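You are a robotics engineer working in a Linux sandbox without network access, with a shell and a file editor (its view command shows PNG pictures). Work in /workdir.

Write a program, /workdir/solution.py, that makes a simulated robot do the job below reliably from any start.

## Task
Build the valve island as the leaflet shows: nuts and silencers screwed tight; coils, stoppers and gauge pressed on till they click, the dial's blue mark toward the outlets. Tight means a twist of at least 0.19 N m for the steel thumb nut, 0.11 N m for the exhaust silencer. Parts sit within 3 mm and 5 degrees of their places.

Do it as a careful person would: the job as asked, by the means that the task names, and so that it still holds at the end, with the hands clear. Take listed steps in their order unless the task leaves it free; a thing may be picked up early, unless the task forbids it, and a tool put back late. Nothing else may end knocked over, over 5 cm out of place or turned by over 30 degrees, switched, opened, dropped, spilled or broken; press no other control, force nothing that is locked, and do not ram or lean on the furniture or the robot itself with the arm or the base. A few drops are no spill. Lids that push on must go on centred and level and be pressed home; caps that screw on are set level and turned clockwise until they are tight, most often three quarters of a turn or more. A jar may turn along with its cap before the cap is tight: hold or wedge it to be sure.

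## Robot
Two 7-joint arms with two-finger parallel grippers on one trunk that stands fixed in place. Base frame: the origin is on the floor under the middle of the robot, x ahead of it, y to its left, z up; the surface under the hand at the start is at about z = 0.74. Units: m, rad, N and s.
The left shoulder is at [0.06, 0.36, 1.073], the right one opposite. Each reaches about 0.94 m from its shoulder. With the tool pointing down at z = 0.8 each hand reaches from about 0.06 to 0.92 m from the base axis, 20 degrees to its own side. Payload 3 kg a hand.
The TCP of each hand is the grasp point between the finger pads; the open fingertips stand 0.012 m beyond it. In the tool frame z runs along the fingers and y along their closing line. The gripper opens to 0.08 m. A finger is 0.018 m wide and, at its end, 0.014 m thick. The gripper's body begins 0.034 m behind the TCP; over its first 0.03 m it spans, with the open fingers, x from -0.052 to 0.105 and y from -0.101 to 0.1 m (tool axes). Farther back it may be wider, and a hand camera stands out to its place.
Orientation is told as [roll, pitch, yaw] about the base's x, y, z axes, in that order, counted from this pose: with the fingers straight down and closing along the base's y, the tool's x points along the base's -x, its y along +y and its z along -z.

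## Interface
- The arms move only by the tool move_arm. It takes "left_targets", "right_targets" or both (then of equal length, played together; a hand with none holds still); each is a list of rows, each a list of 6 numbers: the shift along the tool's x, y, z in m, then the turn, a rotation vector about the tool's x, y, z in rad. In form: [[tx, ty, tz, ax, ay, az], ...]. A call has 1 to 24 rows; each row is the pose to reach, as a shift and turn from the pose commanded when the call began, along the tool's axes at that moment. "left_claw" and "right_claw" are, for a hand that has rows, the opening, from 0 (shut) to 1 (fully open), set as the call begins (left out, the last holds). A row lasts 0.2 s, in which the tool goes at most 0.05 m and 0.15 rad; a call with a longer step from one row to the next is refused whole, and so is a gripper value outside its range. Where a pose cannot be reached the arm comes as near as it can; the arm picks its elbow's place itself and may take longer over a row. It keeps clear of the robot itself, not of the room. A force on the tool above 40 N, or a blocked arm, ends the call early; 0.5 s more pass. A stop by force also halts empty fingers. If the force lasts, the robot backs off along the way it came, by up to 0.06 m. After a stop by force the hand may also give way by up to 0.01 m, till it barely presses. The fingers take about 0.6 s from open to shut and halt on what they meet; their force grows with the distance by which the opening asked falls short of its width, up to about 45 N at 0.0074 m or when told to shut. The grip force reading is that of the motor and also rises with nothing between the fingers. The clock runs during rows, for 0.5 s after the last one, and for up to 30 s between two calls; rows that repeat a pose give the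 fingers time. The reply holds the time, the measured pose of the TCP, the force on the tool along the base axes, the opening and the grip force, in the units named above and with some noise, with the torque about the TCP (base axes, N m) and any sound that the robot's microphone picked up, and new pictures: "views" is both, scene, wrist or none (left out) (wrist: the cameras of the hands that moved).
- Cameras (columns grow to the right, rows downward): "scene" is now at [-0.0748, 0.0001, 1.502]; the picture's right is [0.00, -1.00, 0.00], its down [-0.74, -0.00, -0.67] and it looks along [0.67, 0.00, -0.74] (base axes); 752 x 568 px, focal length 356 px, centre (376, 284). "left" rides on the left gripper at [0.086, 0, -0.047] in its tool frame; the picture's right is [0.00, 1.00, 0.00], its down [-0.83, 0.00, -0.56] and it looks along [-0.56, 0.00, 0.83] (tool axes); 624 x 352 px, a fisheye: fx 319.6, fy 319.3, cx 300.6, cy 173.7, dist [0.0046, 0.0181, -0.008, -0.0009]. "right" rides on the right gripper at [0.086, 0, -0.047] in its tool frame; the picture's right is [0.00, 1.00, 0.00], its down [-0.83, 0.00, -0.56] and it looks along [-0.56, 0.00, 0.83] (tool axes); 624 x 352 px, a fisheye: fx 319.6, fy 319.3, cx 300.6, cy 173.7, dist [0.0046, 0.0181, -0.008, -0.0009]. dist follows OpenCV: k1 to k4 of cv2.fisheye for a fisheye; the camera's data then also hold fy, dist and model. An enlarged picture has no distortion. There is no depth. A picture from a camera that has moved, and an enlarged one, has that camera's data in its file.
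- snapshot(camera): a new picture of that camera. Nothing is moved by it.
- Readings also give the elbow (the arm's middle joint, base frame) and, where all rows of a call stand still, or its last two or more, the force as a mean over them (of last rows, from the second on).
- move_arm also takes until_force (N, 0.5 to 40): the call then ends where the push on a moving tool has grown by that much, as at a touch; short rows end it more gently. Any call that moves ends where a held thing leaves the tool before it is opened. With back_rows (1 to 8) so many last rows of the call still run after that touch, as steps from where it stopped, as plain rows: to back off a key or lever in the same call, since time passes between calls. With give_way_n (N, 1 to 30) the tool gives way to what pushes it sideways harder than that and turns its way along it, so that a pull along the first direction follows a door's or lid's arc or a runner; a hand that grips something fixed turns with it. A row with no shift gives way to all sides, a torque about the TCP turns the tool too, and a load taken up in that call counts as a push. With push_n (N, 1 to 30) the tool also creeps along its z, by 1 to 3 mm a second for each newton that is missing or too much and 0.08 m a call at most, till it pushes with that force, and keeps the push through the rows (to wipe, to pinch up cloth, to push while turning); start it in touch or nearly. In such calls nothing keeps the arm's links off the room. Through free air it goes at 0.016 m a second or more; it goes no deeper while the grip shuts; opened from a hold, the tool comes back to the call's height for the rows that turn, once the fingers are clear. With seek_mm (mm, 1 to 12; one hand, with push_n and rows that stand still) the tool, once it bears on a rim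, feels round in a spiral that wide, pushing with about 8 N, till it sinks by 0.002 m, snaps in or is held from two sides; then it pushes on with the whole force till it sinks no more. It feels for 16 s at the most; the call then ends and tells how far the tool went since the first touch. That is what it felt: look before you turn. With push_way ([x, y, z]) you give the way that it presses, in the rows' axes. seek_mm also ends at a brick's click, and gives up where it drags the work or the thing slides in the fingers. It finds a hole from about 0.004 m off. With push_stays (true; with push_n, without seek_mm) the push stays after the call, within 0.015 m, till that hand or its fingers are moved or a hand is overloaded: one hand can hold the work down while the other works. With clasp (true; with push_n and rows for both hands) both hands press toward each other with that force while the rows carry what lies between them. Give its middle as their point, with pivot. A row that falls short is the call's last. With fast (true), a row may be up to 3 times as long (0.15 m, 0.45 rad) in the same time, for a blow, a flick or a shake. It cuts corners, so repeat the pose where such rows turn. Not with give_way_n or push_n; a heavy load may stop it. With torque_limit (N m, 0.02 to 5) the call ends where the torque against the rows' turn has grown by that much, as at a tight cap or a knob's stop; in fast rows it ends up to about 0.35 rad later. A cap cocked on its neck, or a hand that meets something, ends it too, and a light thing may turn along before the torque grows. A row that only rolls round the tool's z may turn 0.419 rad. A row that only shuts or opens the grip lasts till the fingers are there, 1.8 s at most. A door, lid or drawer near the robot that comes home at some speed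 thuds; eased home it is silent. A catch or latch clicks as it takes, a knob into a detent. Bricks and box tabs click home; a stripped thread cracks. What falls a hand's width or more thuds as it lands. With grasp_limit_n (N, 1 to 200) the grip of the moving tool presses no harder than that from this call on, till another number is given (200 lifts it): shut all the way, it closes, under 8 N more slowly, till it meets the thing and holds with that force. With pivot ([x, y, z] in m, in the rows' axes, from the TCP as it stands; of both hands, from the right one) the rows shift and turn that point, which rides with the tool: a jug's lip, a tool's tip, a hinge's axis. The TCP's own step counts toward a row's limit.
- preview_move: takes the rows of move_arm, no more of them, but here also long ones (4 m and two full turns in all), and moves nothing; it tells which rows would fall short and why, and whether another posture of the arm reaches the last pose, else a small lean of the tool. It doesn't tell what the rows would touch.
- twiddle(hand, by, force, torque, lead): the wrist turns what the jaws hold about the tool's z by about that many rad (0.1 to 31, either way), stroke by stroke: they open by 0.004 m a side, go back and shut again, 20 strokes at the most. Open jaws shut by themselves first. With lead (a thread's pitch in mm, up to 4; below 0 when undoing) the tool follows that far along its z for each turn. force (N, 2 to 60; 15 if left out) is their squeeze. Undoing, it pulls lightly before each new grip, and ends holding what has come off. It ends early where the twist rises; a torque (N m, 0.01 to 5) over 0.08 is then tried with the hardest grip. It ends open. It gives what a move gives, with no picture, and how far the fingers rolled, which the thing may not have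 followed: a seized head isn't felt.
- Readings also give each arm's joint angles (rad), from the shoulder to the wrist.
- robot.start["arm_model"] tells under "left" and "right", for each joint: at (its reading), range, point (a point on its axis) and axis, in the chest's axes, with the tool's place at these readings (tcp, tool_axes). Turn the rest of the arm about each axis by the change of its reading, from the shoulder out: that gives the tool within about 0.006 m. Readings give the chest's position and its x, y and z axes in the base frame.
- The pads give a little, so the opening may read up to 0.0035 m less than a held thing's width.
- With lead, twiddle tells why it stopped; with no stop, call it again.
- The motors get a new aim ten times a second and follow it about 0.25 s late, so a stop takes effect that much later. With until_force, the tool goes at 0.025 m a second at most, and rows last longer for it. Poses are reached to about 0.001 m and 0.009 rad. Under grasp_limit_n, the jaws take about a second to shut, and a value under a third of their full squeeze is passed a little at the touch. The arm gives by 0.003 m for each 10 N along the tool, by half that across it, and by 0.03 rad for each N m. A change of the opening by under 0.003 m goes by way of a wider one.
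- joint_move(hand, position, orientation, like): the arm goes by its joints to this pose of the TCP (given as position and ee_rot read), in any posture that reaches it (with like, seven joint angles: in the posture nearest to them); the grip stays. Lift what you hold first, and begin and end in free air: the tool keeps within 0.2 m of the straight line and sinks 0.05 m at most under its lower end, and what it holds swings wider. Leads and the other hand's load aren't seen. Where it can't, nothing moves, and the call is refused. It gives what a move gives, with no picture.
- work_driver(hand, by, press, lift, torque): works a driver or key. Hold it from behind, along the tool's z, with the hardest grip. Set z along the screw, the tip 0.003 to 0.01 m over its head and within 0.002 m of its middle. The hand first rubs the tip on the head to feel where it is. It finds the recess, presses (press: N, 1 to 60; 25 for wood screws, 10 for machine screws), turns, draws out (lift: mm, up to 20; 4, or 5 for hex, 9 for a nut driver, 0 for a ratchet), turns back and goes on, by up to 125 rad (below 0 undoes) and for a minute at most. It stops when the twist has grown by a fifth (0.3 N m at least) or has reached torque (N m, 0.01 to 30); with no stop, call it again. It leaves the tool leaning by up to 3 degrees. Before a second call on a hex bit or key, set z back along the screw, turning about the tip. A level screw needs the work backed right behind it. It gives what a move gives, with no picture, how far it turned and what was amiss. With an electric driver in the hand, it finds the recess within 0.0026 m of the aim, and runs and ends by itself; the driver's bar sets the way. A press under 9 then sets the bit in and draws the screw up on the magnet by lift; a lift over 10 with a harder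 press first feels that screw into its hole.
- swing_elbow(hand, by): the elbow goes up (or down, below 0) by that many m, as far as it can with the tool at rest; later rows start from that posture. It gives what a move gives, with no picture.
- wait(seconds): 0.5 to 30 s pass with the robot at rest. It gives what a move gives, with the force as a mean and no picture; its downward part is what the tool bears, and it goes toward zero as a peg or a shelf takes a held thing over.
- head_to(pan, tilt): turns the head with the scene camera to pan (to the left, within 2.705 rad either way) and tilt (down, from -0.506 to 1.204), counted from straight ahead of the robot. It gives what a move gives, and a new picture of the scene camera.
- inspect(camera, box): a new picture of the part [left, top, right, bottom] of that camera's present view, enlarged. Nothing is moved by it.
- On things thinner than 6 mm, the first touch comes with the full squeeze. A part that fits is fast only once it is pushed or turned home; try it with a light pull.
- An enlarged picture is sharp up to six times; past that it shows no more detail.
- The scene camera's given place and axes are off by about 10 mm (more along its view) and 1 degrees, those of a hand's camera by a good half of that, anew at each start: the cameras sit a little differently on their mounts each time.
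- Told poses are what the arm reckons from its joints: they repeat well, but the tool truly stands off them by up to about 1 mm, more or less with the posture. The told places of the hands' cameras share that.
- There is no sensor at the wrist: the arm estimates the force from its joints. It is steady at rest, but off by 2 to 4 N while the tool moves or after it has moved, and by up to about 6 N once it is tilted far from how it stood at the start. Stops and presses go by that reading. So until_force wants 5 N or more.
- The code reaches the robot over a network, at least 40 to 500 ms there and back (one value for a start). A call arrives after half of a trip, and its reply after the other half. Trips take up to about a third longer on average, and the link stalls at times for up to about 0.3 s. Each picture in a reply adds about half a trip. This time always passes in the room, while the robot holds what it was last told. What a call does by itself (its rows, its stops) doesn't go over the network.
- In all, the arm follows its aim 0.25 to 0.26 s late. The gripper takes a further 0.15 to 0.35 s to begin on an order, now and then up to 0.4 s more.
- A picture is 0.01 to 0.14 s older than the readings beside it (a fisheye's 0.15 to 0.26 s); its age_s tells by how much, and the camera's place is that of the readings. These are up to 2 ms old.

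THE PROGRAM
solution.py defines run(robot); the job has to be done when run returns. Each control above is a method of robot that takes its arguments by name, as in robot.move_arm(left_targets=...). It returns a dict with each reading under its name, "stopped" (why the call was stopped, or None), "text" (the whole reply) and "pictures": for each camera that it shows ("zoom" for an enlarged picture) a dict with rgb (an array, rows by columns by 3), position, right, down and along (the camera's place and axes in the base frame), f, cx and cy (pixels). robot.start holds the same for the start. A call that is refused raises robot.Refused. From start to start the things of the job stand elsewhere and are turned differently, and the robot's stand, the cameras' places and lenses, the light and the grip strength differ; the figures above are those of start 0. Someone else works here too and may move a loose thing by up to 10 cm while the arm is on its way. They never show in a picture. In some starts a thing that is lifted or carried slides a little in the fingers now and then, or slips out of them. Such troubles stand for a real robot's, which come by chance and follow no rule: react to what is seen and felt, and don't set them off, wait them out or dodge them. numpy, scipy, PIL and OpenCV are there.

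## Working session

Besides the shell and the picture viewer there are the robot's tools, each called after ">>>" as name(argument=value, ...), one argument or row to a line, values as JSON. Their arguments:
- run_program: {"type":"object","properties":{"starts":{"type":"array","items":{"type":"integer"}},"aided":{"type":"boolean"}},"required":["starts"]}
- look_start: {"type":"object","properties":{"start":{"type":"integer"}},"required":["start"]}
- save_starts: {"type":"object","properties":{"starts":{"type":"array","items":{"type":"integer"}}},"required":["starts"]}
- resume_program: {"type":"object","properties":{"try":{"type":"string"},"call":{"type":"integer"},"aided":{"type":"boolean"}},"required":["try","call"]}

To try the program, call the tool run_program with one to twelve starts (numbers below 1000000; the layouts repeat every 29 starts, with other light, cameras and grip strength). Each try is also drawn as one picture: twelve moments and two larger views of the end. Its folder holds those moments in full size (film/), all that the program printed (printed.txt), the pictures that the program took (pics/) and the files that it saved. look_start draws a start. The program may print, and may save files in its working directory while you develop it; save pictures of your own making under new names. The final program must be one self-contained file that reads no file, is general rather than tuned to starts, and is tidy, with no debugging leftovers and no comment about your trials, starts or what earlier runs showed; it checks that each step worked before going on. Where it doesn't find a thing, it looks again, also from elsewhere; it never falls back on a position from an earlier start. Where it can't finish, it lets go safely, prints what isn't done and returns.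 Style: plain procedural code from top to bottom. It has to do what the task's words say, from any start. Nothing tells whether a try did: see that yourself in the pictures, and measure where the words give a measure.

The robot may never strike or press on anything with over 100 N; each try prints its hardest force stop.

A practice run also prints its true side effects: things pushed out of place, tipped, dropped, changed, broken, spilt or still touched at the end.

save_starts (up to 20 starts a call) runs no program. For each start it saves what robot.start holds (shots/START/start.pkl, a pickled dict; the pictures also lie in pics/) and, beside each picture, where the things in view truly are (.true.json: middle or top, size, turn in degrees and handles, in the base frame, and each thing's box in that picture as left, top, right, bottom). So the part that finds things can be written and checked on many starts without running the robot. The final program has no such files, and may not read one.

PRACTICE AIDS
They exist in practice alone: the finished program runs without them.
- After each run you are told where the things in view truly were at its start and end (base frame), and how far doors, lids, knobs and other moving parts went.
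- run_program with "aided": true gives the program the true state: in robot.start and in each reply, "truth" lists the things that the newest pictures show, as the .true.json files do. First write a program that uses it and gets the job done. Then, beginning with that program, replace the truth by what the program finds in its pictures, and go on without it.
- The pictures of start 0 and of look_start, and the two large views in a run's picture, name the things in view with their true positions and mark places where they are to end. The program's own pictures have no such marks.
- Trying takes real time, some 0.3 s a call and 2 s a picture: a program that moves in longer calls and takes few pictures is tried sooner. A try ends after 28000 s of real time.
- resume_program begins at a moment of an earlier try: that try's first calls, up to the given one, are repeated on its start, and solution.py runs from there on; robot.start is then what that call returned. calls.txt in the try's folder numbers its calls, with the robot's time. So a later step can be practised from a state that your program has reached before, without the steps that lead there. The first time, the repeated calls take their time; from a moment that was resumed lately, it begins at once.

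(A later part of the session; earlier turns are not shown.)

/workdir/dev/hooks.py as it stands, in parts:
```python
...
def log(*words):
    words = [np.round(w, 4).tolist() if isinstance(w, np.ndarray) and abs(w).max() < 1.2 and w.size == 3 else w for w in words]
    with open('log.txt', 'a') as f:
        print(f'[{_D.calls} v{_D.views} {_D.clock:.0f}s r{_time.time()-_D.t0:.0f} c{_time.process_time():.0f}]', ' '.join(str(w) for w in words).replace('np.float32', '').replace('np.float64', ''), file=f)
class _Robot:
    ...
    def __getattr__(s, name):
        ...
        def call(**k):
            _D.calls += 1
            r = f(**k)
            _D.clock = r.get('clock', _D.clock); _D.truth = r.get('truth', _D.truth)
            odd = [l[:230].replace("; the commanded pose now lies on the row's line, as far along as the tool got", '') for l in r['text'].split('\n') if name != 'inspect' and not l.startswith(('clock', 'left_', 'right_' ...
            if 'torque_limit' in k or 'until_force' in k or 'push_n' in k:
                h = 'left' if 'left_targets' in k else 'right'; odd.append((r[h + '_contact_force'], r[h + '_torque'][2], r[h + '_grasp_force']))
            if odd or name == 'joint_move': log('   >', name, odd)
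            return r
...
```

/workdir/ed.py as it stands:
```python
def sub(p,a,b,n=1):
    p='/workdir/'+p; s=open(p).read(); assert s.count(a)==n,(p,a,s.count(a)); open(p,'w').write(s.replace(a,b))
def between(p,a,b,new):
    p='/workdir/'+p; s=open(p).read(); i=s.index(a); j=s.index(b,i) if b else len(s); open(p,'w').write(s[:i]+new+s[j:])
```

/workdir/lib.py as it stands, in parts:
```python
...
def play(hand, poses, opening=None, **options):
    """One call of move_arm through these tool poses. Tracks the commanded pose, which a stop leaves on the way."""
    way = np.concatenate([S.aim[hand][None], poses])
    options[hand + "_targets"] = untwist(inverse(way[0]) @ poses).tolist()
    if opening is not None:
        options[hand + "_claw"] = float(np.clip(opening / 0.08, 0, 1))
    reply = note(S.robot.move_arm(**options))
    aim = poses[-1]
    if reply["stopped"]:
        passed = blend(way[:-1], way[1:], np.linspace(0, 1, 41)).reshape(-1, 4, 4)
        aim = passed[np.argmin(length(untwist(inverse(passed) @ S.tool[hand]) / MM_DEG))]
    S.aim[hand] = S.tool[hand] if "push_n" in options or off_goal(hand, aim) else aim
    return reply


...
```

View /workdir/runs/011_start8/film.png

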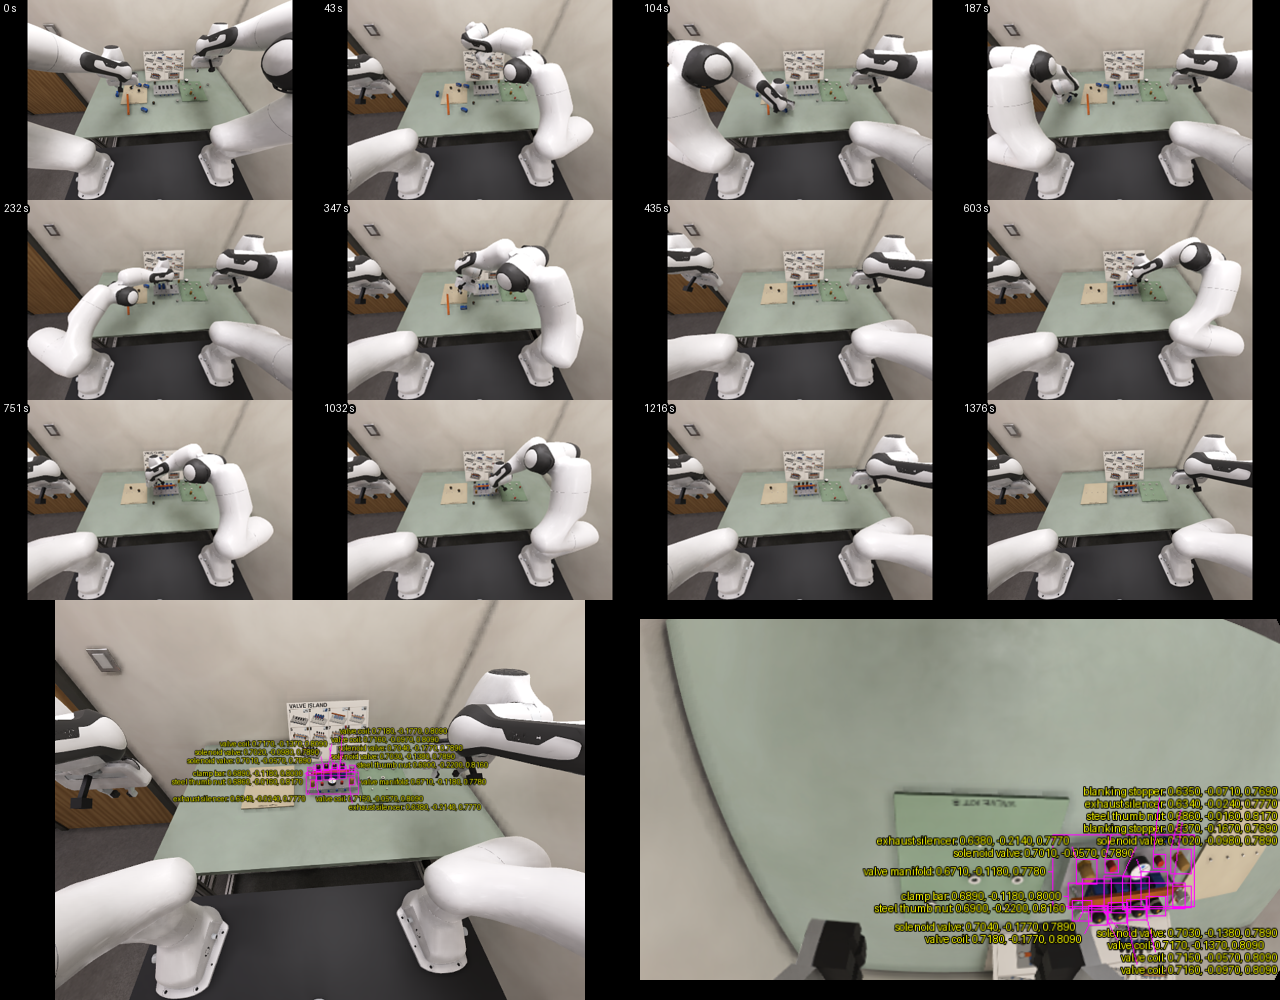

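```bash
cd /workdir; grep -v "slid?\|change\|locate" runs/011_start8/log.txt | sed -n '/===== 4 /,/===== 10 /p' | sed 's/stopped in row [0-9]* ([a-z]* hand): the//; s/ v[0-9]* [0-9]*s r[0-9]* c[0-9]*//; s/move_arm//; s/on the tool changed by as much as was asked//;s/  */ /g' | cut -c1-150
```

```text
[150] ===== 4 bar [ 0. -14. 30.]
[151] > ["right joints allow a turn about the tool's z of: [5.934, -1.571]"]
[153] > ["right joints allow a turn about the tool's z of: [2.967, -3.316]"]
[154] > ["right joints allow a turn about the tool's z of: [3.316, -4.363]"]
[155] > ["left joints allow a turn about the tool's z of: [5.061, -1.571]"]
[157] > ["left joints allow a turn about the tool's z of: [4.887, -2.443]"]
[159] > ["left joints allow a turn about the tool's z of: [4.887, -2.443]"]
[161] > ["left joints allow a turn about the tool's z of: [4.887, -2.443]"]
[162] plan bar left fit 2.12 [0.5297, 0.2351, 0.7503] [ 0. 0. -16.2 -0. -0. -180. ]
[163] > ["left joints allow a turn about the tool's z of: [4.887, -2.443]"]
[164] > ["left joints allow a turn about the tool's z of: [4.887, -2.443]", ([1.3, 0.1, 2.2], 0.2, 0.2)]
[165] > ["left joints allow a turn about the tool's z of: [4.887, -2.443]"]
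[165] shut bar 0.0173
[166] > ["left joints allow a turn about the tool's z of: [4.887, -2.443]"]
[167] > ["left joints allow a turn about the tool's z of: [2.967, -3.142]"]
[168] manifold left 0.81 [ 2.84 0.81 1.99 -0.08 0.03 -0.06]
[168] hold 0.93 0.84 [-0.29 0.62 -0.66 0. 0.45 0.07]
[169] > ["left joints allow a turn about the tool's z of: [2.967, -3.142]"]
[170] > ["left joints allow a turn about the tool's z of: [2.967, -3.142]"]
[170] at [ 0.14 0.4 23.84 -0.2 0.18 -179.89] []
[171] at [ -0.33 0.31 17.14 -0.02 0.18 -179.89] []
[171] at [ -0.33 0.31 17.14 -0.02 0.18 -179.89] []
[172] at [ -0.33 0.41 17.14 -0.02 0.18 -179.89] []
[173] > ["left joints allow a turn about the tool's z of: [2.967, -3.142]", 'the left tool went since the first touch: [-0.0005, 0.0008, -0.0194]', 's
[173] at [ -1.47 -0.14 -2.26 -0.2 0.36 -179.89] []
[173] at [ -1.47 -0.14 -2.26 -0.2 0.36 -179.89] []
[174] > ["left joints allow a turn about the tool's z of: [2.967, -3.142]"]
[175] > ["left joints allow a turn about the tool's z of: [2.967, -3.142]"]
[176] manifold left 0.84 [-0.49 -0.52 -0.97 -0.01 0.1 -0.08]
[176] seated bar 0.8 1.0 [ 0.29 0.34 -1.13 -0.03 -0.42 0.06]
[176] ===== 5 nut [-102. -14. 38.]
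[177] > ['left hand out of reach, approached as far as the arm can: row 9 (row 9: the arm would meet the other arm; short by 0.009 m and 0.052 rad)', 
[178] TROUBLE it found no way there; nothing moved
[179] > ["left joints allow a turn about the tool's z of: [4.014, -3.665]"]
[180] > ["left joints allow a turn about the tool's z of: [4.189, -3.491]"]
[183] manifold scene 0.83 [-2.19 -1.52 -0. 0. 0. 0.17]
[184] > ["right joints allow a turn about the tool's z of: [3.491, -3.316]"]
[186] > ["right joints allow a turn about the tool's z of: [3.316, -3.84]"]
[188] > ["right joints allow a turn about the tool's z of: [3.491, -3.84]"]
[189] plan nut right fit 0.47 [0.5314, -0.2121, 0.7517] [ 0. 0. -20.4 0. -0. -34.25]
[190] > ["right joints allow a turn about the tool's z of: [3.491, -3.84]"]
[191] > ["right joints allow a turn about the tool's z of: [3.491, -3.84]", ([2.2, 0.3, -1.1], -0.11, 0.0)]
[192] > ["right joints allow a turn about the tool's z of: [3.491, -3.84]"]
[192] shut nut 0.0251
[193] > ["right joints allow a turn about the tool's z of: [3.491, -3.84]"]
[194] > ["right joints allow a turn about the tool's z of: [2.443, -3.84]"]
[195] manifold right 0.72 [ 0.4 0.88 0.38 -0. 0.04 0.05]
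[195] hold 0.5 0.39 [-0.08 0.76 -0.54 -0.01 -0.16 0. ]
[196] > ["right joints allow a turn about the tool's z of: [2.443, -3.84]"]
[197] > ["right joints allow a turn about the tool's z of: [2.443, -3.84]"]
[197] at [ 0.1 -0.3 15.79 -0.04 0.22 90.06] []
[198] at [-0.32 0.14 6.29 0.09 0.19 90.06] []
[198] at [-0.32 0.14 6.29 0.09 0.19 90.06] []
[198] at [-0.32 0.14 6.29 0.09 0.19 90.06] []
[198] at [-0.32 0.14 6.29 0.09 0.19 90.06] []
[198] rolls -3.2 1.8
[199] > ["right joints allow a turn about the tool's z of: [2.443, -3.84]"]
[200] > ["right joints allow a turn about the tool's z of: [0.698, -5.76]", ([-1.6, -3.9, -0.3], -0.16, 16.6)]
[200] stroke 0.0 1.8 False False 831.0 25.4
[201] > ["right joints allow a turn about the tool's z of: [5.76, -0.698]"]
[202] > ["right joints allow a turn about the tool's z of: [5.76, -0.698]"]
[203] > ["right joints allow a turn about the tool's z of: [0.698, -5.76]", ([-2.7, -2.1, -0.5], -0.12, 13.1)]
[203] stroke -3.2 1.8 False False 830.0 25.1
[204] > ["right joints allow a turn about the tool's z of: [5.76, -0.698]"]
[205] > ["right joints allow a turn about the tool's z of: [5.76, -0.698]"]
[206] > ["right joints allow a turn about the tool's z of: [3.142, -3.316]", ([-4.7, -4.0, 1.3], -0.06, 13.5)]
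[206] stroke -3.2 -0.58 False False 829.1 25.7
[207] > ["right joints allow a turn about the tool's z of: [3.142, -3.316]"]
[208] > ["right joints allow a turn about the tool's z of: [3.142, -3.316]"]
[209] manifold right 0.76 [ 0.11 -0.09 -0.5 -0.04 -0.06 -0.13]
[209] seated nut 0.84 0.57 [-0.21 -0.35 5.16 0.22 0.16 0. ]
[210] > ["right joints allow a turn about the tool's z of: [2.967, -3.491]"]
[211] manifold right 0.74 [ 0.1 0.26 -0.4 -0.09 -0.01 0.11]
[211] seated nut 0.84 0.62 [-0.31 -0.3 5.17 0.22 0.23 0. ]
[212] > ["right joints allow a turn about the tool's z of: [2.967, -3.491]"]
[213] > ["right joints allow a turn about the tool's z of: [2.967, -3.491]", ([0.4, 0.7, -0.9], -0.08, 0.1)]
[214] > ["right joints allow a turn about the tool's z of: [2.967, -3.491]"]
[214] shut nut 0.0254
[214] rolls -2.8000000000000003 2.2
[215] > ["right joints allow a turn about the tool's z of: [2.967, -3.491]"]
[216] > ["right joints allow a turn about the tool's z of: [0.698, -5.76]", ([2.1, -4.7, -1.6], -0.23, 16.5)]
[216] stroke 0.0 2.2 False False 826.8 25.4
[217] > ["right joints allow a turn about the tool's z of: [5.76, -0.698]"]
[218] > ["right joints allow a turn about the tool's z of: [5.76, -0.698]"]
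[219] > ["right joints allow a turn about the tool's z of: [0.698, -5.76]", ([-0.6, -2.9, 0.2], -0.04, 13.0)]
[219] stroke -2.8 2.2 False False 825.8 25.4
[220] > ["right joints allow a turn about the tool's z of: [5.76, -0.698]"]
[221] > ["right joints allow a turn about the tool's z of: [5.76, -0.698]"]
[222] > ["right joints allow a turn about the tool's z of: [0.698, -5.76]", ([-2.0, -1.6, -0.8], -0.12, 12.9)]
[222] stroke -2.8 2.2 False False 824.8 25.4
[223] > ["right joints allow a turn about the tool's z of: [5.76, -0.698]"]
[224] > ["right joints allow a turn about the tool's z of: [5.76, -0.698]"]
[225] > ["right joints allow a turn about the tool's z of: [0.698, -5.76]", ([-1.1, -1.8, -0.8], -0.04, 13.3)]
[225] stroke -2.8 2.2 False False 824.5 25.7
[226] > ["right joints allow a turn about the tool's z of: [5.76, -0.698]"]
[227] > ["right joints allow a turn about the tool's z of: [5.76, -0.698]"]
[228] > ["right joints allow a turn about the tool's z of: [0.698, -5.76]", ([-2.8, -1.1, -0.3], -0.13, 13.2)]
[228] stroke -2.8 2.2 False False 822.2 25.4
[229] > ["right joints allow a turn about the tool's z of: [5.76, -0.698]"]
[230] > ["right joints allow a turn about the tool's z of: [5.76, -0.698]"]
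[231] > ["right joints allow a turn about the tool's z of: [4.014, -2.443]", ([0.1, -2.0, -0.8], -0.13, 13.3)]
[231] stroke -2.8 -1.02 False False 822.5 25.4
[232] > ["right joints allow a turn about the tool's z of: [4.014, -2.443]"]
[233] > ["right joints allow a turn about the tool's z of: [4.014, -2.443]"]
[234] manifold right 0.76 [-0.46 -0.7 -0.46 -0.14 0.09 -0.03]
[234] seated nut 0.78 0.57 [-0.06 -0.33 0.9 0.2 0.24 -0. ]
[235] > ["right joints allow a turn about the tool's z of: [3.665, -2.618]"]
[236] manifold right 0.82 [ 0.17 0.63 0.49 -0.09 0.05 -0.01]
[236] seated nut 0.78 0.5 [-0.22 -0.25 0.47 -0.19 0.11 0. ]
[236] ===== 6 nut [102. -14. 38.]
[237] > ["right joints allow a turn about the tool's z of: [3.84, -2.618]"]
[239] > ["right joints allow a turn about the tool's z of: [3.491, -2.967]"]
[241] > ["right joints allow a turn about the tool's z of: [3.491, -2.967]"]
[242] plan nut right fit 0.49 [0.7255, -0.5685, 0.7519] [ 0. 0. -20.4 0. -0. -40.61]
[243] > ["right joints allow a turn about the tool's z of: [3.491, -3.142]"]
[244] > ["right joints allow a turn about the tool's z of: [3.491, -3.142]", ([1.4, -0.1, -1.8], -0.14, 0.1)]
[245] > ["right joints allow a turn about the tool's z of: [3.491, -3.142]"]
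[245] shut nut 0.0251
[246] > ["right joints allow a turn about the tool's z of: [3.491, -2.967]"]
[247] > ["right joints allow a turn about the tool's z of: [2.094, -4.712]"]
[248] manifold right 0.7 [-0.99 0.27 0.68 0.03 -0.05 0.18]
[248] hold 0.47 -0.0 [ 0.26 0.53 -0.26 -0.01 0.17 0. ]
[249] > ["right joints allow a turn about the tool's z of: [2.094, -4.712]"]
[250] > ["right joints allow a turn about the tool's z of: [2.094, -4.712]"]
[250] at [ 0.47 0.42 15.56 0.07 0.1 29.84] []
[251] at [ 1.67 0.59 6.16 0.07 0.1 29.84] []
[251] at [ 1.67 0.59 6.16 0.07 0.1 29.84] []
[251] at [ 1.67 0.59 6.16 0.07 0.1 29.84] []
[251] at [ 1.67 0.59 6.16 0.07 0.1 29.84] []
[251] rolls -3.8000000000000003 1.3
[252] > ["right joints allow a turn about the tool's z of: [2.094, -4.712]"]
[253] > ["right joints allow a turn about the tool's z of: [0.698, -5.934]", ([-3.5, -3.5, -0.3], -0.09, 17.0)]
[253] stroke 0.0 1.3 False False 830.2 25.4
[254] > ["right joints allow a turn about the tool's z of: [5.934, -0.873]"]
[255] > ["right joints allow a turn about the tool's z of: [5.934, -0.873]"]
[256] > ["right joints allow a turn about the tool's z of: [0.698, -5.934]", ([-2.6, 1.4, 0.3], -0.06, 15.8)]
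[256] stroke -3.8 1.3 False False 829.9 25.1
[257] > ["right joints allow a turn about the tool's z of: [5.934, -0.873]"]
[258] > ["right joints allow a turn about the tool's z of: [5.934, -0.873]"]
[259] > ["right joints allow a turn about the tool's z of: [2.793, -3.84]", ([-6.8, 0.0, 0.3], -0.19, 13.8)]
[259] stroke -3.8 -0.78 False False 828.6 25.4
[260] > ["right joints allow a turn about the tool's z of: [2.793, -4.014]"]
[261] > ["right joints allow a turn about the tool's z of: [2.793, -3.84]"]
[262] manifold right 0.79 [ 0.79 0.33 -0.83 0.03 -0.18 -0.31]
[262] seated nut 0.56 0.48 [-0.1 0.19 5.25 0.08 0.1 -0. ]
[263] > ["right joints allow a turn about the tool's z of: [2.967, -3.84]"]
[264] manifold right 0.79 [ 0.05 -0.03 -0.1 0.02 -0.17 0.02]
[264] seated nut 0.52 0.52 [-0.2 0.17 5.24 0.18 0.09 0. ]
[265] > ["right joints allow a turn about the tool's z of: [2.967, -3.84]"]
[266] > ["right joints allow a turn about the tool's z of: [2.967, -3.84]", ([1.0, -0.8, -0.1], -0.2, 0.0)]
[267] > ["right joints allow a turn about the tool's z of: [2.967, -3.84]"]
[267] shut nut 0.0251
[267] rolls -3.0 2.0
[268] > ["right joints allow a turn about the tool's z of: [2.967, -3.84]"]
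[269] > ["right joints allow a turn about the tool's z of: [0.873, -5.76]", ([-0.9, -3.7, -0.2], -0.19, 16.3)]
[269] stroke 0.0 2.0 False False 826.9 25.4
[270] > ["right joints allow a turn about the tool's z of: [5.934, -0.873]"]
[271] > ["right joints allow a turn about the tool's z of: [5.934, -0.873]"]
[272] > ["right joints allow a turn about the tool's z of: [0.873, -5.934]", ([-2.5, 0.4, 0.4], -0.02, 13.5)]
[272] stroke -3.0 2.0 False False 826.1 25.4
[273] > ["right joints allow a turn about the tool's z of: [5.934, -0.873]"]
[274] > ["right joints allow a turn about the tool's z of: [5.934, -0.873]"]
[275] > ["right joints allow a turn about the tool's z of: [0.873, -5.934]", ([-2.9, -0.4, 0.8], -0.18, 13.5)]
[275] stroke -3.0 2.0 False False 825.1 25.7
[276] > ["right joints allow a turn about the tool's z of: [5.934, -0.873]"]
[277] > ["right joints allow a turn about the tool's z of: [5.934, -0.873]"]
[278] > ["right joints allow a turn about the tool's z of: [0.873, -5.934]", ([-2.1, 0.8, 0.3], -0.13, 12.8)]
[278] stroke -3.0 2.0 False False 824.0 25.7
[279] > ["right joints allow a turn about the tool's z of: [5.934, -0.873]"]
[280] > ["right joints allow a turn about the tool's z of: [5.934, -0.873]"]
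[281] > ["right joints allow a turn about the tool's z of: [0.873, -5.934]", ([-3.5, -1.0, 0.0], -0.09, 13.3)]
[281] stroke -3.0 2.0 False False 822.4 25.4
[282] > ["right joints allow a turn about the tool's z of: [5.934, -0.873]"]
[283] > ["right joints allow a turn about the tool's z of: [5.934, -0.873]"]
[284] > ["right joints allow a turn about the tool's z of: [0.873, -5.934]", ([-2.7, 0.1, 0.2], -0.23, 13.0)]
[284] stroke -3.0 2.0 False False 821.5 25.4
[285] > ["right joints allow a turn about the tool's z of: [5.934, -0.873]"]
[286] > ["right joints allow a turn about the tool's z of: [5.934, -0.873]"]
[287] > ["right joints allow a turn about the tool's z of: [4.189, -2.618]", ' torque grew by the amount asked; the commanded pose is now the measured
[287] stroke -3.0 -1.29 True False 820.8 25.4
[288] > ["right joints allow a turn about the tool's z of: [4.189, -2.618]"]
[289] > ["right joints allow a turn about the tool's z of: [4.189, -2.618]"]
[290] > ["right joints allow a turn about the tool's z of: [3.665, -3.142]", ([-3.1, -0.3, -0.7], 0.11, 27.0)]
[290] stroke -1.29 -0.69 False True 821.3 25.4
[291] > ["right joints allow a turn about the tool's z of: [3.316, -3.491]", ' torque grew by the amount asked; the commanded pose is now the measured
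[291] stroke -0.69 -0.44 True True 821.2 25.1
[292] > ["right joints allow a turn about the tool's z of: [3.316, -3.491]"]
[293] > ["right joints allow a turn about the tool's z of: [3.316, -3.491]"]
[294] > ["right joints allow a turn about the tool's z of: [3.316, -3.491]", ' torque grew by the amount asked; the commanded pose is now the measured
[294] stroke -0.44 -0.43 True True 821.2 25.1
[295] > ["right joints allow a turn about the tool's z of: [3.316, -3.491]"]
[296] > ["right joints allow a turn about the tool's z of: [3.316, -3.491]"]
[297] > ["right joints allow a turn about the tool's z of: [3.316, -3.491]"]
[298] > ["right joints allow a turn about the tool's z of: [3.316, -3.316]"]
[299] manifold right 0.87 [-0.24 0.03 0.38 0.16 -0.18 0.07]
[299] seated nut 0.43 0.5 [-0.18 -0.09 -0.59 0.1 0.19 0. ]
[299] ===== 7 nut [-102. -14. 38.]
[300] > ["right joints allow a turn about the tool's z of: [2.967, -3.491]"]
[301] manifold right 0.74 [ 0.61 -0.74 -0.18 -0.05 -0. -0. ]
[301] seated nut 0.77 0.56 [-0.24 -0.36 0.54 0.11 0.28 -0. ]
[302] > ["right joints allow a turn about the tool's z of: [2.967, -3.491]"]
[303] > ["right joints allow a turn about the tool's z of: [2.967, -3.491]", ([1.2, -0.1, -0.1], -0.18, 0.0)]
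[304] > ["right joints allow a turn about the tool's z of: [2.967, -3.491]"]
[304] shut nut 0.0248
[304] rolls -2.9 2.2
[305] > ["right joints allow a turn about the tool's z of: [2.967, -3.491]"]
[306] > ["right joints allow a turn about the tool's z of: [0.698, -5.76]", ([-1.7, -2.5, -0.2], 0.01, 16.0)]
[306] stroke 0.0 2.2 False False 826.1 25.1
[307] > ["right joints allow a turn about the tool's z of: [5.934, -0.524]"]
[308] > ["right joints allow a turn about the tool's z of: [5.934, -0.524]"]
[309] > ["right joints allow a turn about the tool's z of: [5.236, -1.396]", ' torque grew by the amount asked; the commanded pose is now the measured
[309] stroke -2.9 -2.17 True False 825.3 25.1
[310] > ["right joints allow a turn about the tool's z of: [5.236, -1.396]"]
[311] > ["right joints allow a turn about the tool's z of: [5.236, -1.396]"]
[312] > ["right joints allow a turn about the tool's z of: [4.538, -1.92]", ([0.9, -3.4, -0.8], 0.16, 27.3)]
[312] stroke -2.17 -1.57 False True 825.5 25.1
[313] > ["right joints allow a turn about the tool's z of: [4.014, -2.443]", ([-2.1, -4.9, -0.1], -0.05, 27.7)]
[313] stroke -1.57 -0.97 False True 825.1 25.4
[314] > ["right joints allow a turn about the tool's z of: [3.316, -3.142]", ([-1.9, -1.2, -1.0], 0.06, 27.1)]
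[314] stroke -0.97 -0.37 False True 825.1 24.8
[315] > ["right joints allow a turn about the tool's z of: [2.793, -3.665]", ([0.8, 2.6, -2.5], 0.06, 26.4)]
[315] stroke -0.37 0.23 False True 825.5 25.1
[316] > ["right joints allow a turn about the tool's z of: [2.094, -4.363]", ([-0.2, -0.6, -1.7], 0.04, 27.2)]
[316] stroke 0.23 0.83 False True 825.6 25.4
[317] > ["right joints allow a turn about the tool's z of: [1.571, -4.887]", ([-0.4, -3.8, -1.8], 0.01, 27.0)]
[317] stroke 0.83 1.43 False True 825.5 24.8
[318] > ["right joints allow a turn about the tool's z of: [0.873, -5.585]", ([-1.7, -3.1, -0.6], 0.0, 27.5)]
[318] stroke 1.43 2.03 False True 825.3 24.8
[319] > ["right joints allow a turn about the tool's z of: [5.934, -0.524]"]
[320] > ["right joints allow a turn about the tool's z of: [5.934, -0.524]"]
[321] > ["right joints allow a turn about the tool's z of: [5.236, -1.222]", ([1.7, 0.4, -0.4], 0.1, 27.1)]
[321] stroke -2.9 -2.3 False True 825.1 25.1
[322] > ["right joints allow a turn about the tool's z of: [4.712, -1.745]", ([-0.9, -3.1, -0.7], 0.04, 26.7)]
[322] stroke -2.3 -1.7 False True 825.2 24.8
[323] > ["right joints allow a turn about the tool's z of: [4.014, -2.443]", ([-4.5, -3.1, -0.4], -0.03, 26.9)]
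[323] stroke -1.7 -1.1 False True 825.3 25.1
[324] > ["right joints allow a turn about the tool's z of: [3.665, -2.793]", ' torque grew by the amount asked; the commanded pose is now the measured
[324] stroke -1.1 -0.64 True True 825.4 25.1
[325] > ["right joints allow a turn about the tool's z of: [3.665, -2.793]"]
[326] > ["right joints allow a turn about the tool's z of: [3.665, -2.793]"]
[327] > ["right joints allow a turn about the tool's z of: [3.665, -2.793]", ' torque grew by the amount asked; the commanded pose is now the measured
[327] stroke -0.64 -0.64 True True 825.4 25.1
[328] > ["right joints allow a turn about the tool's z of: [3.665, -2.793]"]
[329] > ["right joints allow a turn about the tool's z of: [3.665, -2.793]"]
[330] > ["right joints allow a turn about the tool's z of: [3.665, -2.793]"]
[331] > ["right joints allow a turn about the tool's z of: [3.665, -2.793]"]
[332] manifold right 0.82 [-0.23 0.19 0.25 -0.05 0. -0.13]
[332] seated nut 0.76 0.5 [-0.29 -0.56 -0.52 0.01 0.08 -0. ]
[332] ===== 8 nut [102. -14. 38.]
[333] > ["right joints allow a turn about the tool's z of: [3.665, -3.142]"]
[334] manifold right 0.86 [-0.44 0.37 -0.56 0.05 -0.21 0.09]
[334] seated nut 0.65 0.59 [-0.28 -0.08 -0.46 -0.14 0.28 0. ]
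[335] > ["right joints allow a turn about the tool's z of: [3.665, -2.967]"]
[336] > ["right joints allow a turn about the tool's z of: [3.665, -3.142]", ([1.4, -1.4, -1.0], -0.06, 0.0)]
[337] > ["right joints allow a turn about the tool's z of: [3.665, -3.142]"]
[337] shut nut 0.0254
[337] rolls -2.3000000000000003 2.7
[338] > ["right joints allow a turn about the tool's z of: [3.665, -3.142]"]
[339] > ["right joints allow a turn about the tool's z of: [3.665, -3.142]", ' torque grew by the amount asked; the commanded pose is now the measured
[339] stroke 0.0 0.05 True False 821.4 25.7
[340] > ["right joints allow a turn about the tool's z of: [3.665, -3.142]"]
[341] > ["right joints allow a turn about the tool's z of: [3.665, -3.142]"]
[342] > ["right joints allow a turn about the tool's z of: [3.316, -3.316]", ' torque grew by the amount asked; the commanded pose is now the measured
[342] stroke 0.05 0.35 True True 821.0 25.1
[343] > ["right joints allow a turn about the tool's z of: [3.316, -3.316]"]
[344] > ["right joints allow a turn about the tool's z of: [3.316, -3.316]"]
[345] > ["right joints allow a turn about the tool's z of: [3.316, -3.491]", ' torque grew by the amount asked; the commanded pose is now the measured
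[345] stroke 0.35 0.38 True True 821.0 25.1
[346] > ["right joints allow a turn about the tool's z of: [3.316, -3.491]"]
[347] > ["right joints allow a turn about the tool's z of: [3.316, -3.491]"]
[348] > ["right joints allow a turn about the tool's z of: [3.316, -3.491]"]
[349] > ["right joints allow a turn about the tool's z of: [3.316, -3.491]"]
[350] manifold right 0.87 [ 0.16 -0.07 -0.01 0.15 -0.15 -0.1 ]
[350] seated nut 0.4 0.51 [-0.03 -0.08 -0.33 0.14 0.19 0. ]
[350] ===== 9 silencer [-95. -66. -9.]
[351] > ["right joints allow a turn about the tool's z of: [3.665, -2.967]"]
[353] > ["right joints allow a turn about the tool's z of: [4.363, -2.793]"]
[354] plan silencer right fit 0.4 [0.6075, -0.3542, 0.7689] [ 0. 0. -31.6 0. -0. 88.48]
[355] > ["right joints allow a turn about the tool's z of: [4.363, -2.793]"]
[356] > ["right joints allow a turn about the tool's z of: [4.363, -2.793]", ([-0.4, -0.7, -0.5], -0.1, 0.1)]
[357] > ["right joints allow a turn about the tool's z of: [4.363, -2.793]"]
[357] shut silencer 0.02
[358] > ["right joints allow a turn about the tool's z of: [4.363, -2.793]"]
[359] > ["right joints allow a turn about the tool's z of: [2.618, -4.189]"]
[360] manifold right 0.77 [ 1.1 -0.69 0.91 0.04 0.07 -0. ]
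[360] hold 0.48 0.6 [ 0.16 0.56 0.2 0. -0.05 0. ]
[361] > ["right joints allow a turn about the tool's z of: [2.618, -4.189]"]
[362] > ["right joints allow a turn about the tool's z of: [2.618, -4.189]"]
[362] at [ -0.31 0.51 13.11 0.01 -0.01 -150.24] []
[363] at [ -0.52 -0.08 4.01 0.01 -0.01 -150.24] []
[363] at [ -0.52 -0.08 4.01 0.01 -0.01 -150.24] []
[363] at [ -0.52 -0.08 4.01 0.01 -0.01 -150.24] []
[363] at [ -0.52 -0.08 4.01 0.01 -0.01 -150.24] []
[363] rolls -0.5000000000000001 1.3
[364] > ["right joints allow a turn about the tool's z of: [2.618, -4.189]"]
[365] > ["right joints allow a turn about the tool's z of: [1.222, -5.411]", ([1.0, -0.1, -1.0], -0.11, 16.7)]
[365] stroke 0.0 1.3 False False 792.6 20.0
[366] > ["right joints allow a turn about the tool's z of: [3.142, -3.665]"]
[367] > ["right joints allow a turn about the tool's z of: [3.142, -3.665]"]
[368] > ["right joints allow a turn about the tool's z of: [1.222, -5.411]", ([-4.3, 0.0, -0.5], -0.11, 13.4)]
[368] stroke -0.5 1.3 False False 792.3 20.5
[369] > ["right joints allow a turn about the tool's z of: [3.142, -3.665]"]
[370] > ["right joints allow a turn about the tool's z of: [3.142, -3.665]"]
[371] > ["right joints allow a turn about the tool's z of: [1.222, -5.411]", ([-0.3, 0.6, -0.5], -0.14, 13.2)]
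[371] stroke -0.5 1.3 False False 791.3 20.3
[372] > ["right joints allow a turn about the tool's z of: [3.142, -3.665]"]
[373] > ["right joints allow a turn about the tool's z of: [3.142, -3.665]"]
[374] > ["right joints allow a turn about the tool's z of: [1.222, -5.411]", ([-0.2, -0.2, 0.8], -0.15, 13.3)]
[374] stroke -0.5 1.3 False False 791.8 20.5
[375] > ["right joints allow a turn about the tool's z of: [3.142, -3.665]"]
[376] > ["right joints allow a turn about the tool's z of: [3.142, -3.665]"]
[377] > ["right joints allow a turn about the tool's z of: [1.222, -5.411]", ([0.2, -0.8, -0.9], -0.15, 12.8)]
[377] stroke -0.5 1.3 False False 790.6 20.5
[378] > ["right joints allow a turn about the tool's z of: [3.142, -3.665]"]
[379] > ["right joints allow a turn about the tool's z of: [3.142, -3.665]"]
[380] > ["right joints allow a turn about the tool's z of: [2.094, -4.538]", ([-1.5, -1.2, 0.0], -0.05, 13.3)]
[380] stroke -0.5 0.42 False False 791.3 20.5
[381] > ["right joints allow a turn about the tool's z of: [2.094, -4.538]"]
[382] > ["right joints allow a turn about the tool's z of: [2.094, -4.538]"]
[383] manifold right 0.73 [-0.75 0.17 -0.26 0.1 0.01 -0.01]
[383] seated silencer 0.48 0.69 [-0.04 -0.83 3.06 0.03 -0.03 0. ]
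[384] > ["right joints allow a turn about the tool's z of: [2.094, -4.712]"]
[385] manifold right 0.77 [-0.04 -0.1 -0.54 0.04 -0.01 0.16]
[385] seated silencer 0.49 0.69 [-0.16 -0.89 3.33 0.04 -0.06 -0. ]
[386] > ["right joints allow a turn about the tool's z of: [2.094, -4.712]"]
[387] > ["right joints allow a turn about the tool's z of: [2.094, -4.712]", ([0.4, -1.1, -0.2], -0.12, 0.0)]
[388] > ["right joints allow a turn about the tool's z of: [2.094, -4.712]"]
[388] shut silencer 0.02
[388] rolls -1.0 0.7000000000000001
[389] > ["right joints allow a turn about the tool's z of: [2.094, -4.712]"]
[390] > ["right joints allow a turn about the tool's z of: [1.396, -5.411]", ([0.4, -3.7, -0.4], -0.05, 16.4)]
[390] stroke 0.0 0.7 False False 791.4 20.0
[391] > ["right joints allow a turn about the tool's z of: [2.967, -3.665]"]
[392] > ["right joints allow a turn about the tool's z of: [2.967, -3.665]"]
[393] > ["right joints allow a turn about the tool's z of: [1.396, -5.411]", ([2.7, -0.2, -0.9], -0.25, 12.9)]
[393] stroke -1.0 0.7 False False 791.3 20.5
[394] > ["right joints allow a turn about the tool's z of: [2.967, -3.665]"]
[395] > ["right joints allow a turn about the tool's z of: [2.967, -3.665]"]
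[396] > ["right joints allow a turn about the tool's z of: [1.396, -5.411]", ([0.8, -1.9, -0.1], -0.06, 13.4)]
[396] stroke -1.0 0.7 False False 790.9 20.8
[397] > ["right joints allow a turn about the tool's z of: [2.967, -3.665]"]
[398] > ["right joints allow a turn about the tool's z of: [2.967, -3.665]"]
[399] > ["right joints allow a turn about the tool's z of: [1.396, -5.411]", ([-0.1, -3.2, -0.1], -0.02, 13.2)]
[399] stroke -1.0 0.7 False False 791.0 20.5
[400] > ["right joints allow a turn about the tool's z of: [2.967, -3.665]"]
[401] > ["right joints allow a turn about the tool's z of: [2.967, -3.665]"]
[402] > ["right joints allow a turn about the tool's z of: [1.396, -5.411]", ([2.8, -2.5, -1.0], -0.13, 14.0)]
[402] stroke -1.0 0.7 False False 790.8 20.0
[403] > ["right joints allow a turn about the tool's z of: [2.967, -3.665]"]
[404] > ["right joints allow a turn about the tool's z of: [2.967, -3.665]"]
[405] > ["right joints allow a turn about the tool's z of: [1.396, -5.411]", ([0.5, -2.4, -0.3], -0.07, 15.3)]
[405] stroke -1.0 0.7 False False 790.5 20.0
[406] > ["right joints allow a turn about the tool's z of: [2.967, -3.665]"]
[407] > ["right joints allow a turn about the tool's z of: [2.967, -3.665]"]
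[408] > ["right joints allow a turn about the tool's z of: [2.618, -4.189]", ' torque grew by the amount asked; the commanded pose is now the measured
[408] stroke -1.0 -0.57 True False 789.7 20.8
[409] > ["right joints allow a turn about the tool's z of: [2.618, -4.189]"]
[410] > ["right joints allow a turn about the tool's z of: [2.618, -4.189]"]
[411] > ["right joints allow a turn about the tool's z of: [2.443, -4.363]", ' torque grew by the amount asked; the commanded pose is now the measured
[411] stroke -0.57 -0.35 True True 789.6 20.5
[412] > ["right joints allow a turn about the tool's z of: [2.443, -4.363]"]
[413] > ["right joints allow a turn about the tool's z of: [2.443, -4.363]"]
[414] > ["right joints allow a turn about the tool's z of: [2.443, -4.363]", ' torque grew by the amount asked; the commanded pose is now the measured
[414] stroke -0.35 -0.32 True True 789.6 20.5
[415] > ["right joints allow a turn about the tool's z of: [2.443, -4.363]"]
[416] > ["right joints allow a turn about the tool's z of: [2.443, -4.363]"]
[417] > ["right joints allow a turn about the tool's z of: [2.443, -4.363]"]
[418] > ["right joints allow a turn about the tool's z of: [2.443, -4.363]"]
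[419] manifold right 0.78 [-0.01 0.08 0.59 0.06 0.04 -0.13]
[419] seated silencer 0.45 0.71 [ 0.11 -0.8 1.25 0.07 -0.05 0.01]
[419] ===== 10 silencer [ 95. -66. -9.]
```

```bash
cd /workdir; cat > lg.py <<'E'
import sys,re,glob
# python3 lg.py RUN from_step to_step [regex to keep] [width]
r=sorted(glob.glob('/workdir/runs/'+sys.argv[1]))[0]; a,b=int(sys.argv[2]),int(sys.argv[3]); keep=sys.argv[4] if len(sys.argv)>4 else '.'; W=int(sys.argv[5]) if len(sys.argv)>5 else 140
step=-1
for l in open(r+'/log.txt'):
    m=re.search(r'===== (\d+)',l)
    if m: step=int(m.group(1))
    l=re.sub(r'"\w+ joints allow[^"]*",? ?','',l); l=re.sub(r' \d+s r\d+ c\d+\]',']',l) if not m else l
    l=re.sub(r'stopped in row \d+ \(\w+ hand\): the |on the tool changed by as much as was asked|grew by the amount asked[^\']*|move_arm','',l); l=re.sub(r' +',' ',l).strip()
    if l.endswith('> []'): continue
    if a<=step<=b and (m or re.search(keep,l)): print(l[:W])
E
python3 - <<'E'
from ed import *
sub('dev/hooks.py',"if name != 'inspect' and not","if name != 'inspect' and 'joints allow' not in l and not")
E
for s in 6 8 9; do python3 lg.py 011_start$s 0 1 "> \['force" | head -4; done; grep -h "commanded pose is now" runs/011_start8/log.txt | head -1 | cut -c90-300; grep -h "grasp_force\| w 0" runs/007_start0/printed.txt | sed -n '60,62p' | cut -c1-200
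```

```text
[31 v15 68s r133 c42] ===== 0 valve [-60. 0. 0.]
[45 v18] > ['force ', ([0.6, 2.0, 0.7], 0.28, 29.6)]
[48 v19 136s r202 c50] ===== 1 valve [-20. 0. 0.]
[61 v22] > ['force ', ([-1.1, -0.3, 0.9], 0.24, 28.8)]
[32 v15 64s r131 c44] ===== 0 valve [-60. 0. 0.]
[45 v18] > ['force ', ([1.7, 1.0, 0.6], 0.27, 27.1)]
[46 v18] > ['force ', ([0.9, 1.6, 1.5], 0.23, 27.5)]
[49 v19 122s r191 c51] ===== 1 valve [-20. 0. 0.]
[32 v15 71s r134 c42] ===== 0 valve [-60. 0. 0.]
[45 v18] > ['force ', ([-0.3, 0.7, -0.3], 0.08, 34.4)]
[48 v19 139s r201 c50] ===== 1 valve [-20. 0. 0.]
[61 v22] > ['force ', ([0.3, -0.6, 1.2], 0.13, 34.1)]
arm can: row 2 (row 2: the arm is stretched; short by 0.0 m and 0.0 rad)', "left joints allow a turn about the tool's z of: [2.793, -3.142]", 'the left tool went since the first touch: [-0.0034, 0.0036, -0.0002]
cart [0.9536, -0.4343, 0.7803] [0.004, 0.797, 3.105] F [-2.6, 0.5, -1.1] Tz 0.11 w 0.0302 0.1 ['right hand out of reach, approached as far as the arm can: row 1 (row 1: the arm is stretched; short by 
```

```bash
cd /workdir; python3 lg.py 011_start9 6 8 "True|TROUBLE|seated" 70 | awk 'NR<14 || /=====|TROUBLE/'; python3 lg.py 011_start9 10 10 "reach|TROUBLE|plan|joint_m|goal" 200 | head -9;  python3 lg.py 011_start8 11 20 "=====|plan|heard|seated|hold" 110 | tail -32
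```

```text
[205 v53 505s r740 c119] ===== 6 nut [102. -14. 38.]
[245 v60] seated nut 0.69 0.6 [-0.14 0.15 4.99 -0. -0.41 -0. ]
[247 v61] seated nut 0.71 0.46 [ 0.21 0.05 4.96 0.05 -0.02 0. ]
[252 v61] stroke 0.0 1.81 True False 831.3 25.2
[255 v61] stroke 1.81 2.41 False True 831.2 25.2
[258 v61] stroke -2.5 -1.9 False True 831.0 25.5
[259 v61] stroke -1.9 -1.3 False True 830.8 25.5
[260 v61] stroke -1.3 -0.7 False True 830.7 25.5
[261 v61] stroke -0.7 -0.1 False True 830.5 25.5
[262 v61] stroke -0.1 0.5 False True 830.4 25.5
[263 v61] stroke 0.5 1.1 False True 830.3 25.5
[264 v61] stroke 1.1 1.7 False True 830.3 25.5
[265 v61] stroke 1.7 2.3 False True 830.3 25.5
[319 v62 875s r1490 c137] ===== 7 nut [-102. -14. 38.]
[346 v64 948s r1623 c139] ===== 8 nut [102. -14. 38.]
[437 v72 1133s r1821 c150] ===== 10 silencer [ 95. -66. -9.]
[439 v72] > joint_move []
[442 v74] plan silencer right stage 10.9 [0.911, -0.1828, 0.7614] [ 0. 0. -31.6 -10.79 33.87 34.23]
[452 v75] > ['right hand out of reach, approached as far as the arm can: row 3 (row 3: the arm is stretched; short by 0.013 m and 0.0 rad)', ]
[452 v75] off goal [-0.09 0.13 12.68 -0.04 -0.21 0.07]
[453 v75] > ['right hand out of reach, approached as far as the arm can: row 1 (row 1: the arm is stretched; short by 0.01 m and 0.0 rad)', ]
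[453 v75] off goal [ 1.05 0.86 8.54 -0.04 -0.21 0.07]
[453 v75] TROUBLE the right hand did not arrive
[455 v75] > ['right hand out of reach, approached as far as the arm can: row 1 (row 1: the arm is stretched; short by 0.014 m and 0.0 rad)', ]
[592 v107] at [-0.37 0.29 -1.35 0.14 -0.35 75.03] ['heard: snap']
[593 v107] at [-0.37 0.29 -1.35 0.14 -0.35 75.03] ['heard: snap']
[596 v108] seated coil 0.72 0.65 [-0.08 0.23 0.04 0.1 -0.14 -0. ]
[596 v108 1280s r1981 c258] ===== 15 stopper [-48. -66. -10.]
[600 v110] plan stopper right fit 1.22 [0.5432, -0.3778, 0.7608] [ 0. 0. -25. 0. -0. -81.66]
[606 v111] hold 0.73 0.58 [-0.52 0.85 -0.5 -0.01 0.05 0. ]
[609 v111] > ['heard: snap', 'force ', ([0.6, 0.9, -1.1], -0.04, 27.1)]
[609 v111] at [-0.37 -0.12 1.06 -0.1 0.02 -0.09] ['heard: snap']
[609 v111] at [-0.37 -0.12 1.06 -0.1 0.02 -0.09] ['heard: snap']
[610 v111] at [-0.37 -0.12 1.06 -0.1 0.02 -0.09] ['heard: snap']
[610 v111] at [-0.37 -0.12 1.06 -0.1 0.02 -0.09] ['heard: snap']
[611 v111] at [-0.37 -0.12 1.16 -0.1 0.02 -0.09] ['heard: snap']
[614 v112] seated stopper 0.54 0.75 [-0.18 -0.53 0.93 0.03 0.01 0. ]
[614 v112 1309s r2017 c264] ===== 16 stopper [ 48. -66. -10.]
[618 v114] plan stopper right fit 1.21 [0.6834, -0.4704, 0.7614] [ 0. 0. -25. 0. -0. 90.91]
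[624 v115] hold 0.75 0.64 [-0.55 0.72 -0.02 -0.01 -0.03 -0. ]
[627 v115] > ['heard: snap', 'force ', ([2.2, -0.2, -3.1], -0.12, 27.0)]
[627 v115] at [ -0.14 -0.38 1.27 0.13 -0.16 149.96] ['heard: snap']
[627 v115] at [ -0.14 -0.38 1.27 0.13 -0.16 149.96] ['heard: snap']
[628 v115] at [ -0.12 -0.34 1.28 0.09 -0.31 150.08] ['heard: snap']
[628 v115] at [ -0.12 -0.34 1.28 0.09 -0.31 150.08] ['heard: snap']
[629 v115] at [ -0.12 -0.34 1.28 0.09 -0.31 150.08] ['heard: snap']
[632 v116] seated stopper 0.5 0.74 [-0.26 -0.48 0.93 0.02 -0.01 0. ]
[632 v116 1338s r2056 c270] ===== 17 gauge [ 0. -66. -10.]
[636 v118] plan gauge right fit 1.63 [0.7849, -0.352, 0.7668] [ 0. 0. -39.6 0. -0. -87.78]
[642 v119] hold 0.82 0.47 [-0.72 0.92 -0.57 0.04 -0.01 -1.21]
[645 v119] > ['heard: snap', 'force ', ([2.2, 0.4, 0.1], -0.1, 27.4)]
[645 v119] at [-0.06 0.49 0.38 0. -0.04 0.01] ['heard: snap']
[645 v119] at [-0.06 0.49 0.38 0. -0.04 0.01] ['heard: snap']
[645 v119] at [-0.06 0.49 0.38 0. -0.04 0.01] ['heard: snap']
[646 v119] at [-0.06 0.49 0.38 0. -0.04 0.01] ['heard: snap']
[649 v120] seated gauge 0.24 0.9 [-0.21 0.13 0.36 0.07 -0.02 0.26]
```

```bash
cd /workdir; grep -o "w 0\.0[0-9]* [0-9.]*" runs/007_start0/printed.txt | awk '{print int($3/2)*2}' | sort -n | uniq -c | tr '\n' ';'; echo; grep -n "w 0.02[0-9]* [34][0-9]\." runs/007_start0/printed.txt | cut -c1-150 | sed -n '1,30p'; python3 lg.py 011_start9 6 8 "stroke|> \[.*\(\[" 120 | grep -v ===== | paste - - | sed 's/\[[0-9]* v[0-9]*\]//g; s/stroke//' | tail -22 | cut -c1-130
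```

```text
     12 0;      2 10;     22 12;      2 14;     22 44;
1:down [0.7088, -0.0759, 0.8368] [0.002, -0.004, 2.998] F [-0.2, -0.1, 0.2] Tz 0.02 w 0.0246 45.0 ['stopped in row 4 (right hand): the force on the to
21:shut [0.7083, -0.076, 0.8275] [0.007, 0.0, 0.505] F [-0.7, -1.0, -1.3] Tz -0.03 w 0.0246 45.0 ['right_mean force: [-1.05, -0.78, -1.26]'] t 316.0 r
22:tight [0.7083, -0.0759, 0.8275] [0.004, 0.002, 0.387] F [-1.7, -0.9, -0.5] Tz -0.04 w 0.0246 45.3 ['right_mean force: [-1.84, -0.85, -0.24]'] t 318
23:tight [0.7082, -0.0759, 0.8275] [0.0, 0.002, 0.274] F [-1.2, 1.1, -0.9] Tz 0.19 w 0.0246 45.2 ['right_mean force: [-1.19, 1.21, -0.82]'] t 320.0 re
24:tight [0.708, -0.0759, 0.8275] [0.0, 0.0, 0.146] F [-2.0, 0.9, -1.3] Tz 0.15 w 0.0246 45.2 ['right_mean force: [-2.24, 0.88, -1.2]'] t 322.0 real 3
25:tight [0.7081, -0.0759, 0.8275] [-0.002, 0.0, 0.031] F [-1.4, -1.6, -0.2] Tz 0.29 w 0.0248 44.9 ['right_mean force: [-1.91, -1.55, -0.28]'] t 324.1
26:tight [0.7079, -0.0758, 0.8275] [0.0, 0.0, -0.087] F [-1.6, 0.2, -1.1] Tz 0.39 w 0.0248 45.7 ['right_mean force: [-1.66, 0.15, -1.1]'] t 326.0 real
27:tight [0.7079, -0.0757, 0.8275] [0.0, 0.0, -0.209] F [-1.8, -1.6, -0.5] Tz 0.13 w 0.0251 44.9 ['right_mean force: [-1.77, -1.61, -0.63]'] t 328.1 r
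28:tight [0.7082, -0.0758, 0.8275] [-0.002, -0.002, -0.333] F [-2.0, -1.0, -1.0] Tz 0.3 w 0.0248 45.0 ['right_mean force: [-2.22, -0.94, -0.94]'] t 33
29:tight [0.7082, -0.0757, 0.8276] [-0.002, 0.002, -0.448] F [-2.9, -1.1, -0.7] Tz 0.25 w 0.0246 44.8 ['right_mean force: [-2.62, -1.19, -0.62]'] t 33
30:tight [0.7081, -0.0756, 0.8276] [0.0, 0.002, -0.567] F [-0.8, -1.4, -1.6] Tz 0.21 w 0.0246 44.6 ['right_mean force: [-1.35, -1.58, -1.23]'] t 334.1
  0.5 1.1 False True 830.6 24.8	 > [([-4.9, -1.4, 0.2], 0.13, 33.9)]
  1.1 1.7 False True 830.4 24.8	 > [([-4.1, -1.7, -0.5], -0.02, 33.9)]
  1.7 2.3 False True 830.3 24.8	 > [([-0.3, -0.7, -0.4], -0.03, 34.4)]
  -2.5 -1.9 False True 831.1 24.8	 > [([0.0, -3.6, 0.2], -0.02, 34.3)]
  -1.9 -1.3 False True 831.1 24.8	 > [([-0.1, -3.5, 1.0], 0.01, 34.0)]
  -1.3 -0.7 False True 831.0 24.8	 > ['torque ', ([-1.0, 0.2, 0.2], -0.1, 34.4)]
  -0.7 -0.28 True True 831.0 24.8	 > ['torque ', ([-0.7, -1.8, 0.2], -0.02, 34.1)]
  -0.28 -0.25 True True 831.0 24.8	 > [([-1.1, -0.1, -1.0], 0.09, 0.1)]
 > ['torque ', ([-1.7, 0.9, 1.1], 0.05, 14.8)]	  0.0 0.12 True False 826.7 25.5
 > [([-0.8, -0.7, -1.0], 0.1, 34.1)]	  0.12 0.72 False True 826.5 25.2
 > [([5.0, -3.3, 0.1], 0.08, 33.6)]	  0.72 1.32 False True 826.1 25.2
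 > [([4.0, -1.9, 1.0], 0.2, 34.2)]	  1.32 1.92 False True 826.0 25.2
 > [([-3.1, -2.6, 0.8], 0.03, 33.9)]	  1.92 2.5 False True 825.9 24.8
 > [([-1.3, -1.1, -0.1], 0.08, 34.7)]	  -2.5 -1.9 False True 826.1 25.2
 > [([3.2, -3.6, -0.7], 0.12, 33.9)]	  -1.9 -1.3 False True 825.9 25.2
 > [([-3.9, -0.7, -0.3], -0.11, 34.0)]	  -1.3 -0.7 False True 825.8 25.2
 > ['torque ', ([-0.3, 0.1, 0.1], -0.17, 34.2)]	  -0.7 -0.54 True True 825.9 24.8
 > ['torque ', ([-0.7, 0.3, -0.6], -0.06, 33.9)]	  -0.54 -0.46 True True 825.8 24.8
 > [([-1.0, 0.2, -0.4], 0.02, 0.1)]	 > ['torque ', ([-3.2, 0.2, -0.4], 0.06, 14.5)]
  0.0 0.01 True False 820.8 25.5	 > ['torque ', ([0.1, -0.1, 0.4], -0.16, 34.2)]
  0.01 0.02 True True 820.8 25.2	 > ['torque ', ([-1.5, -1.0, 0.0], -0.23, 33.6)]
  0.02 0.03 True True 820.8 25.2	
```

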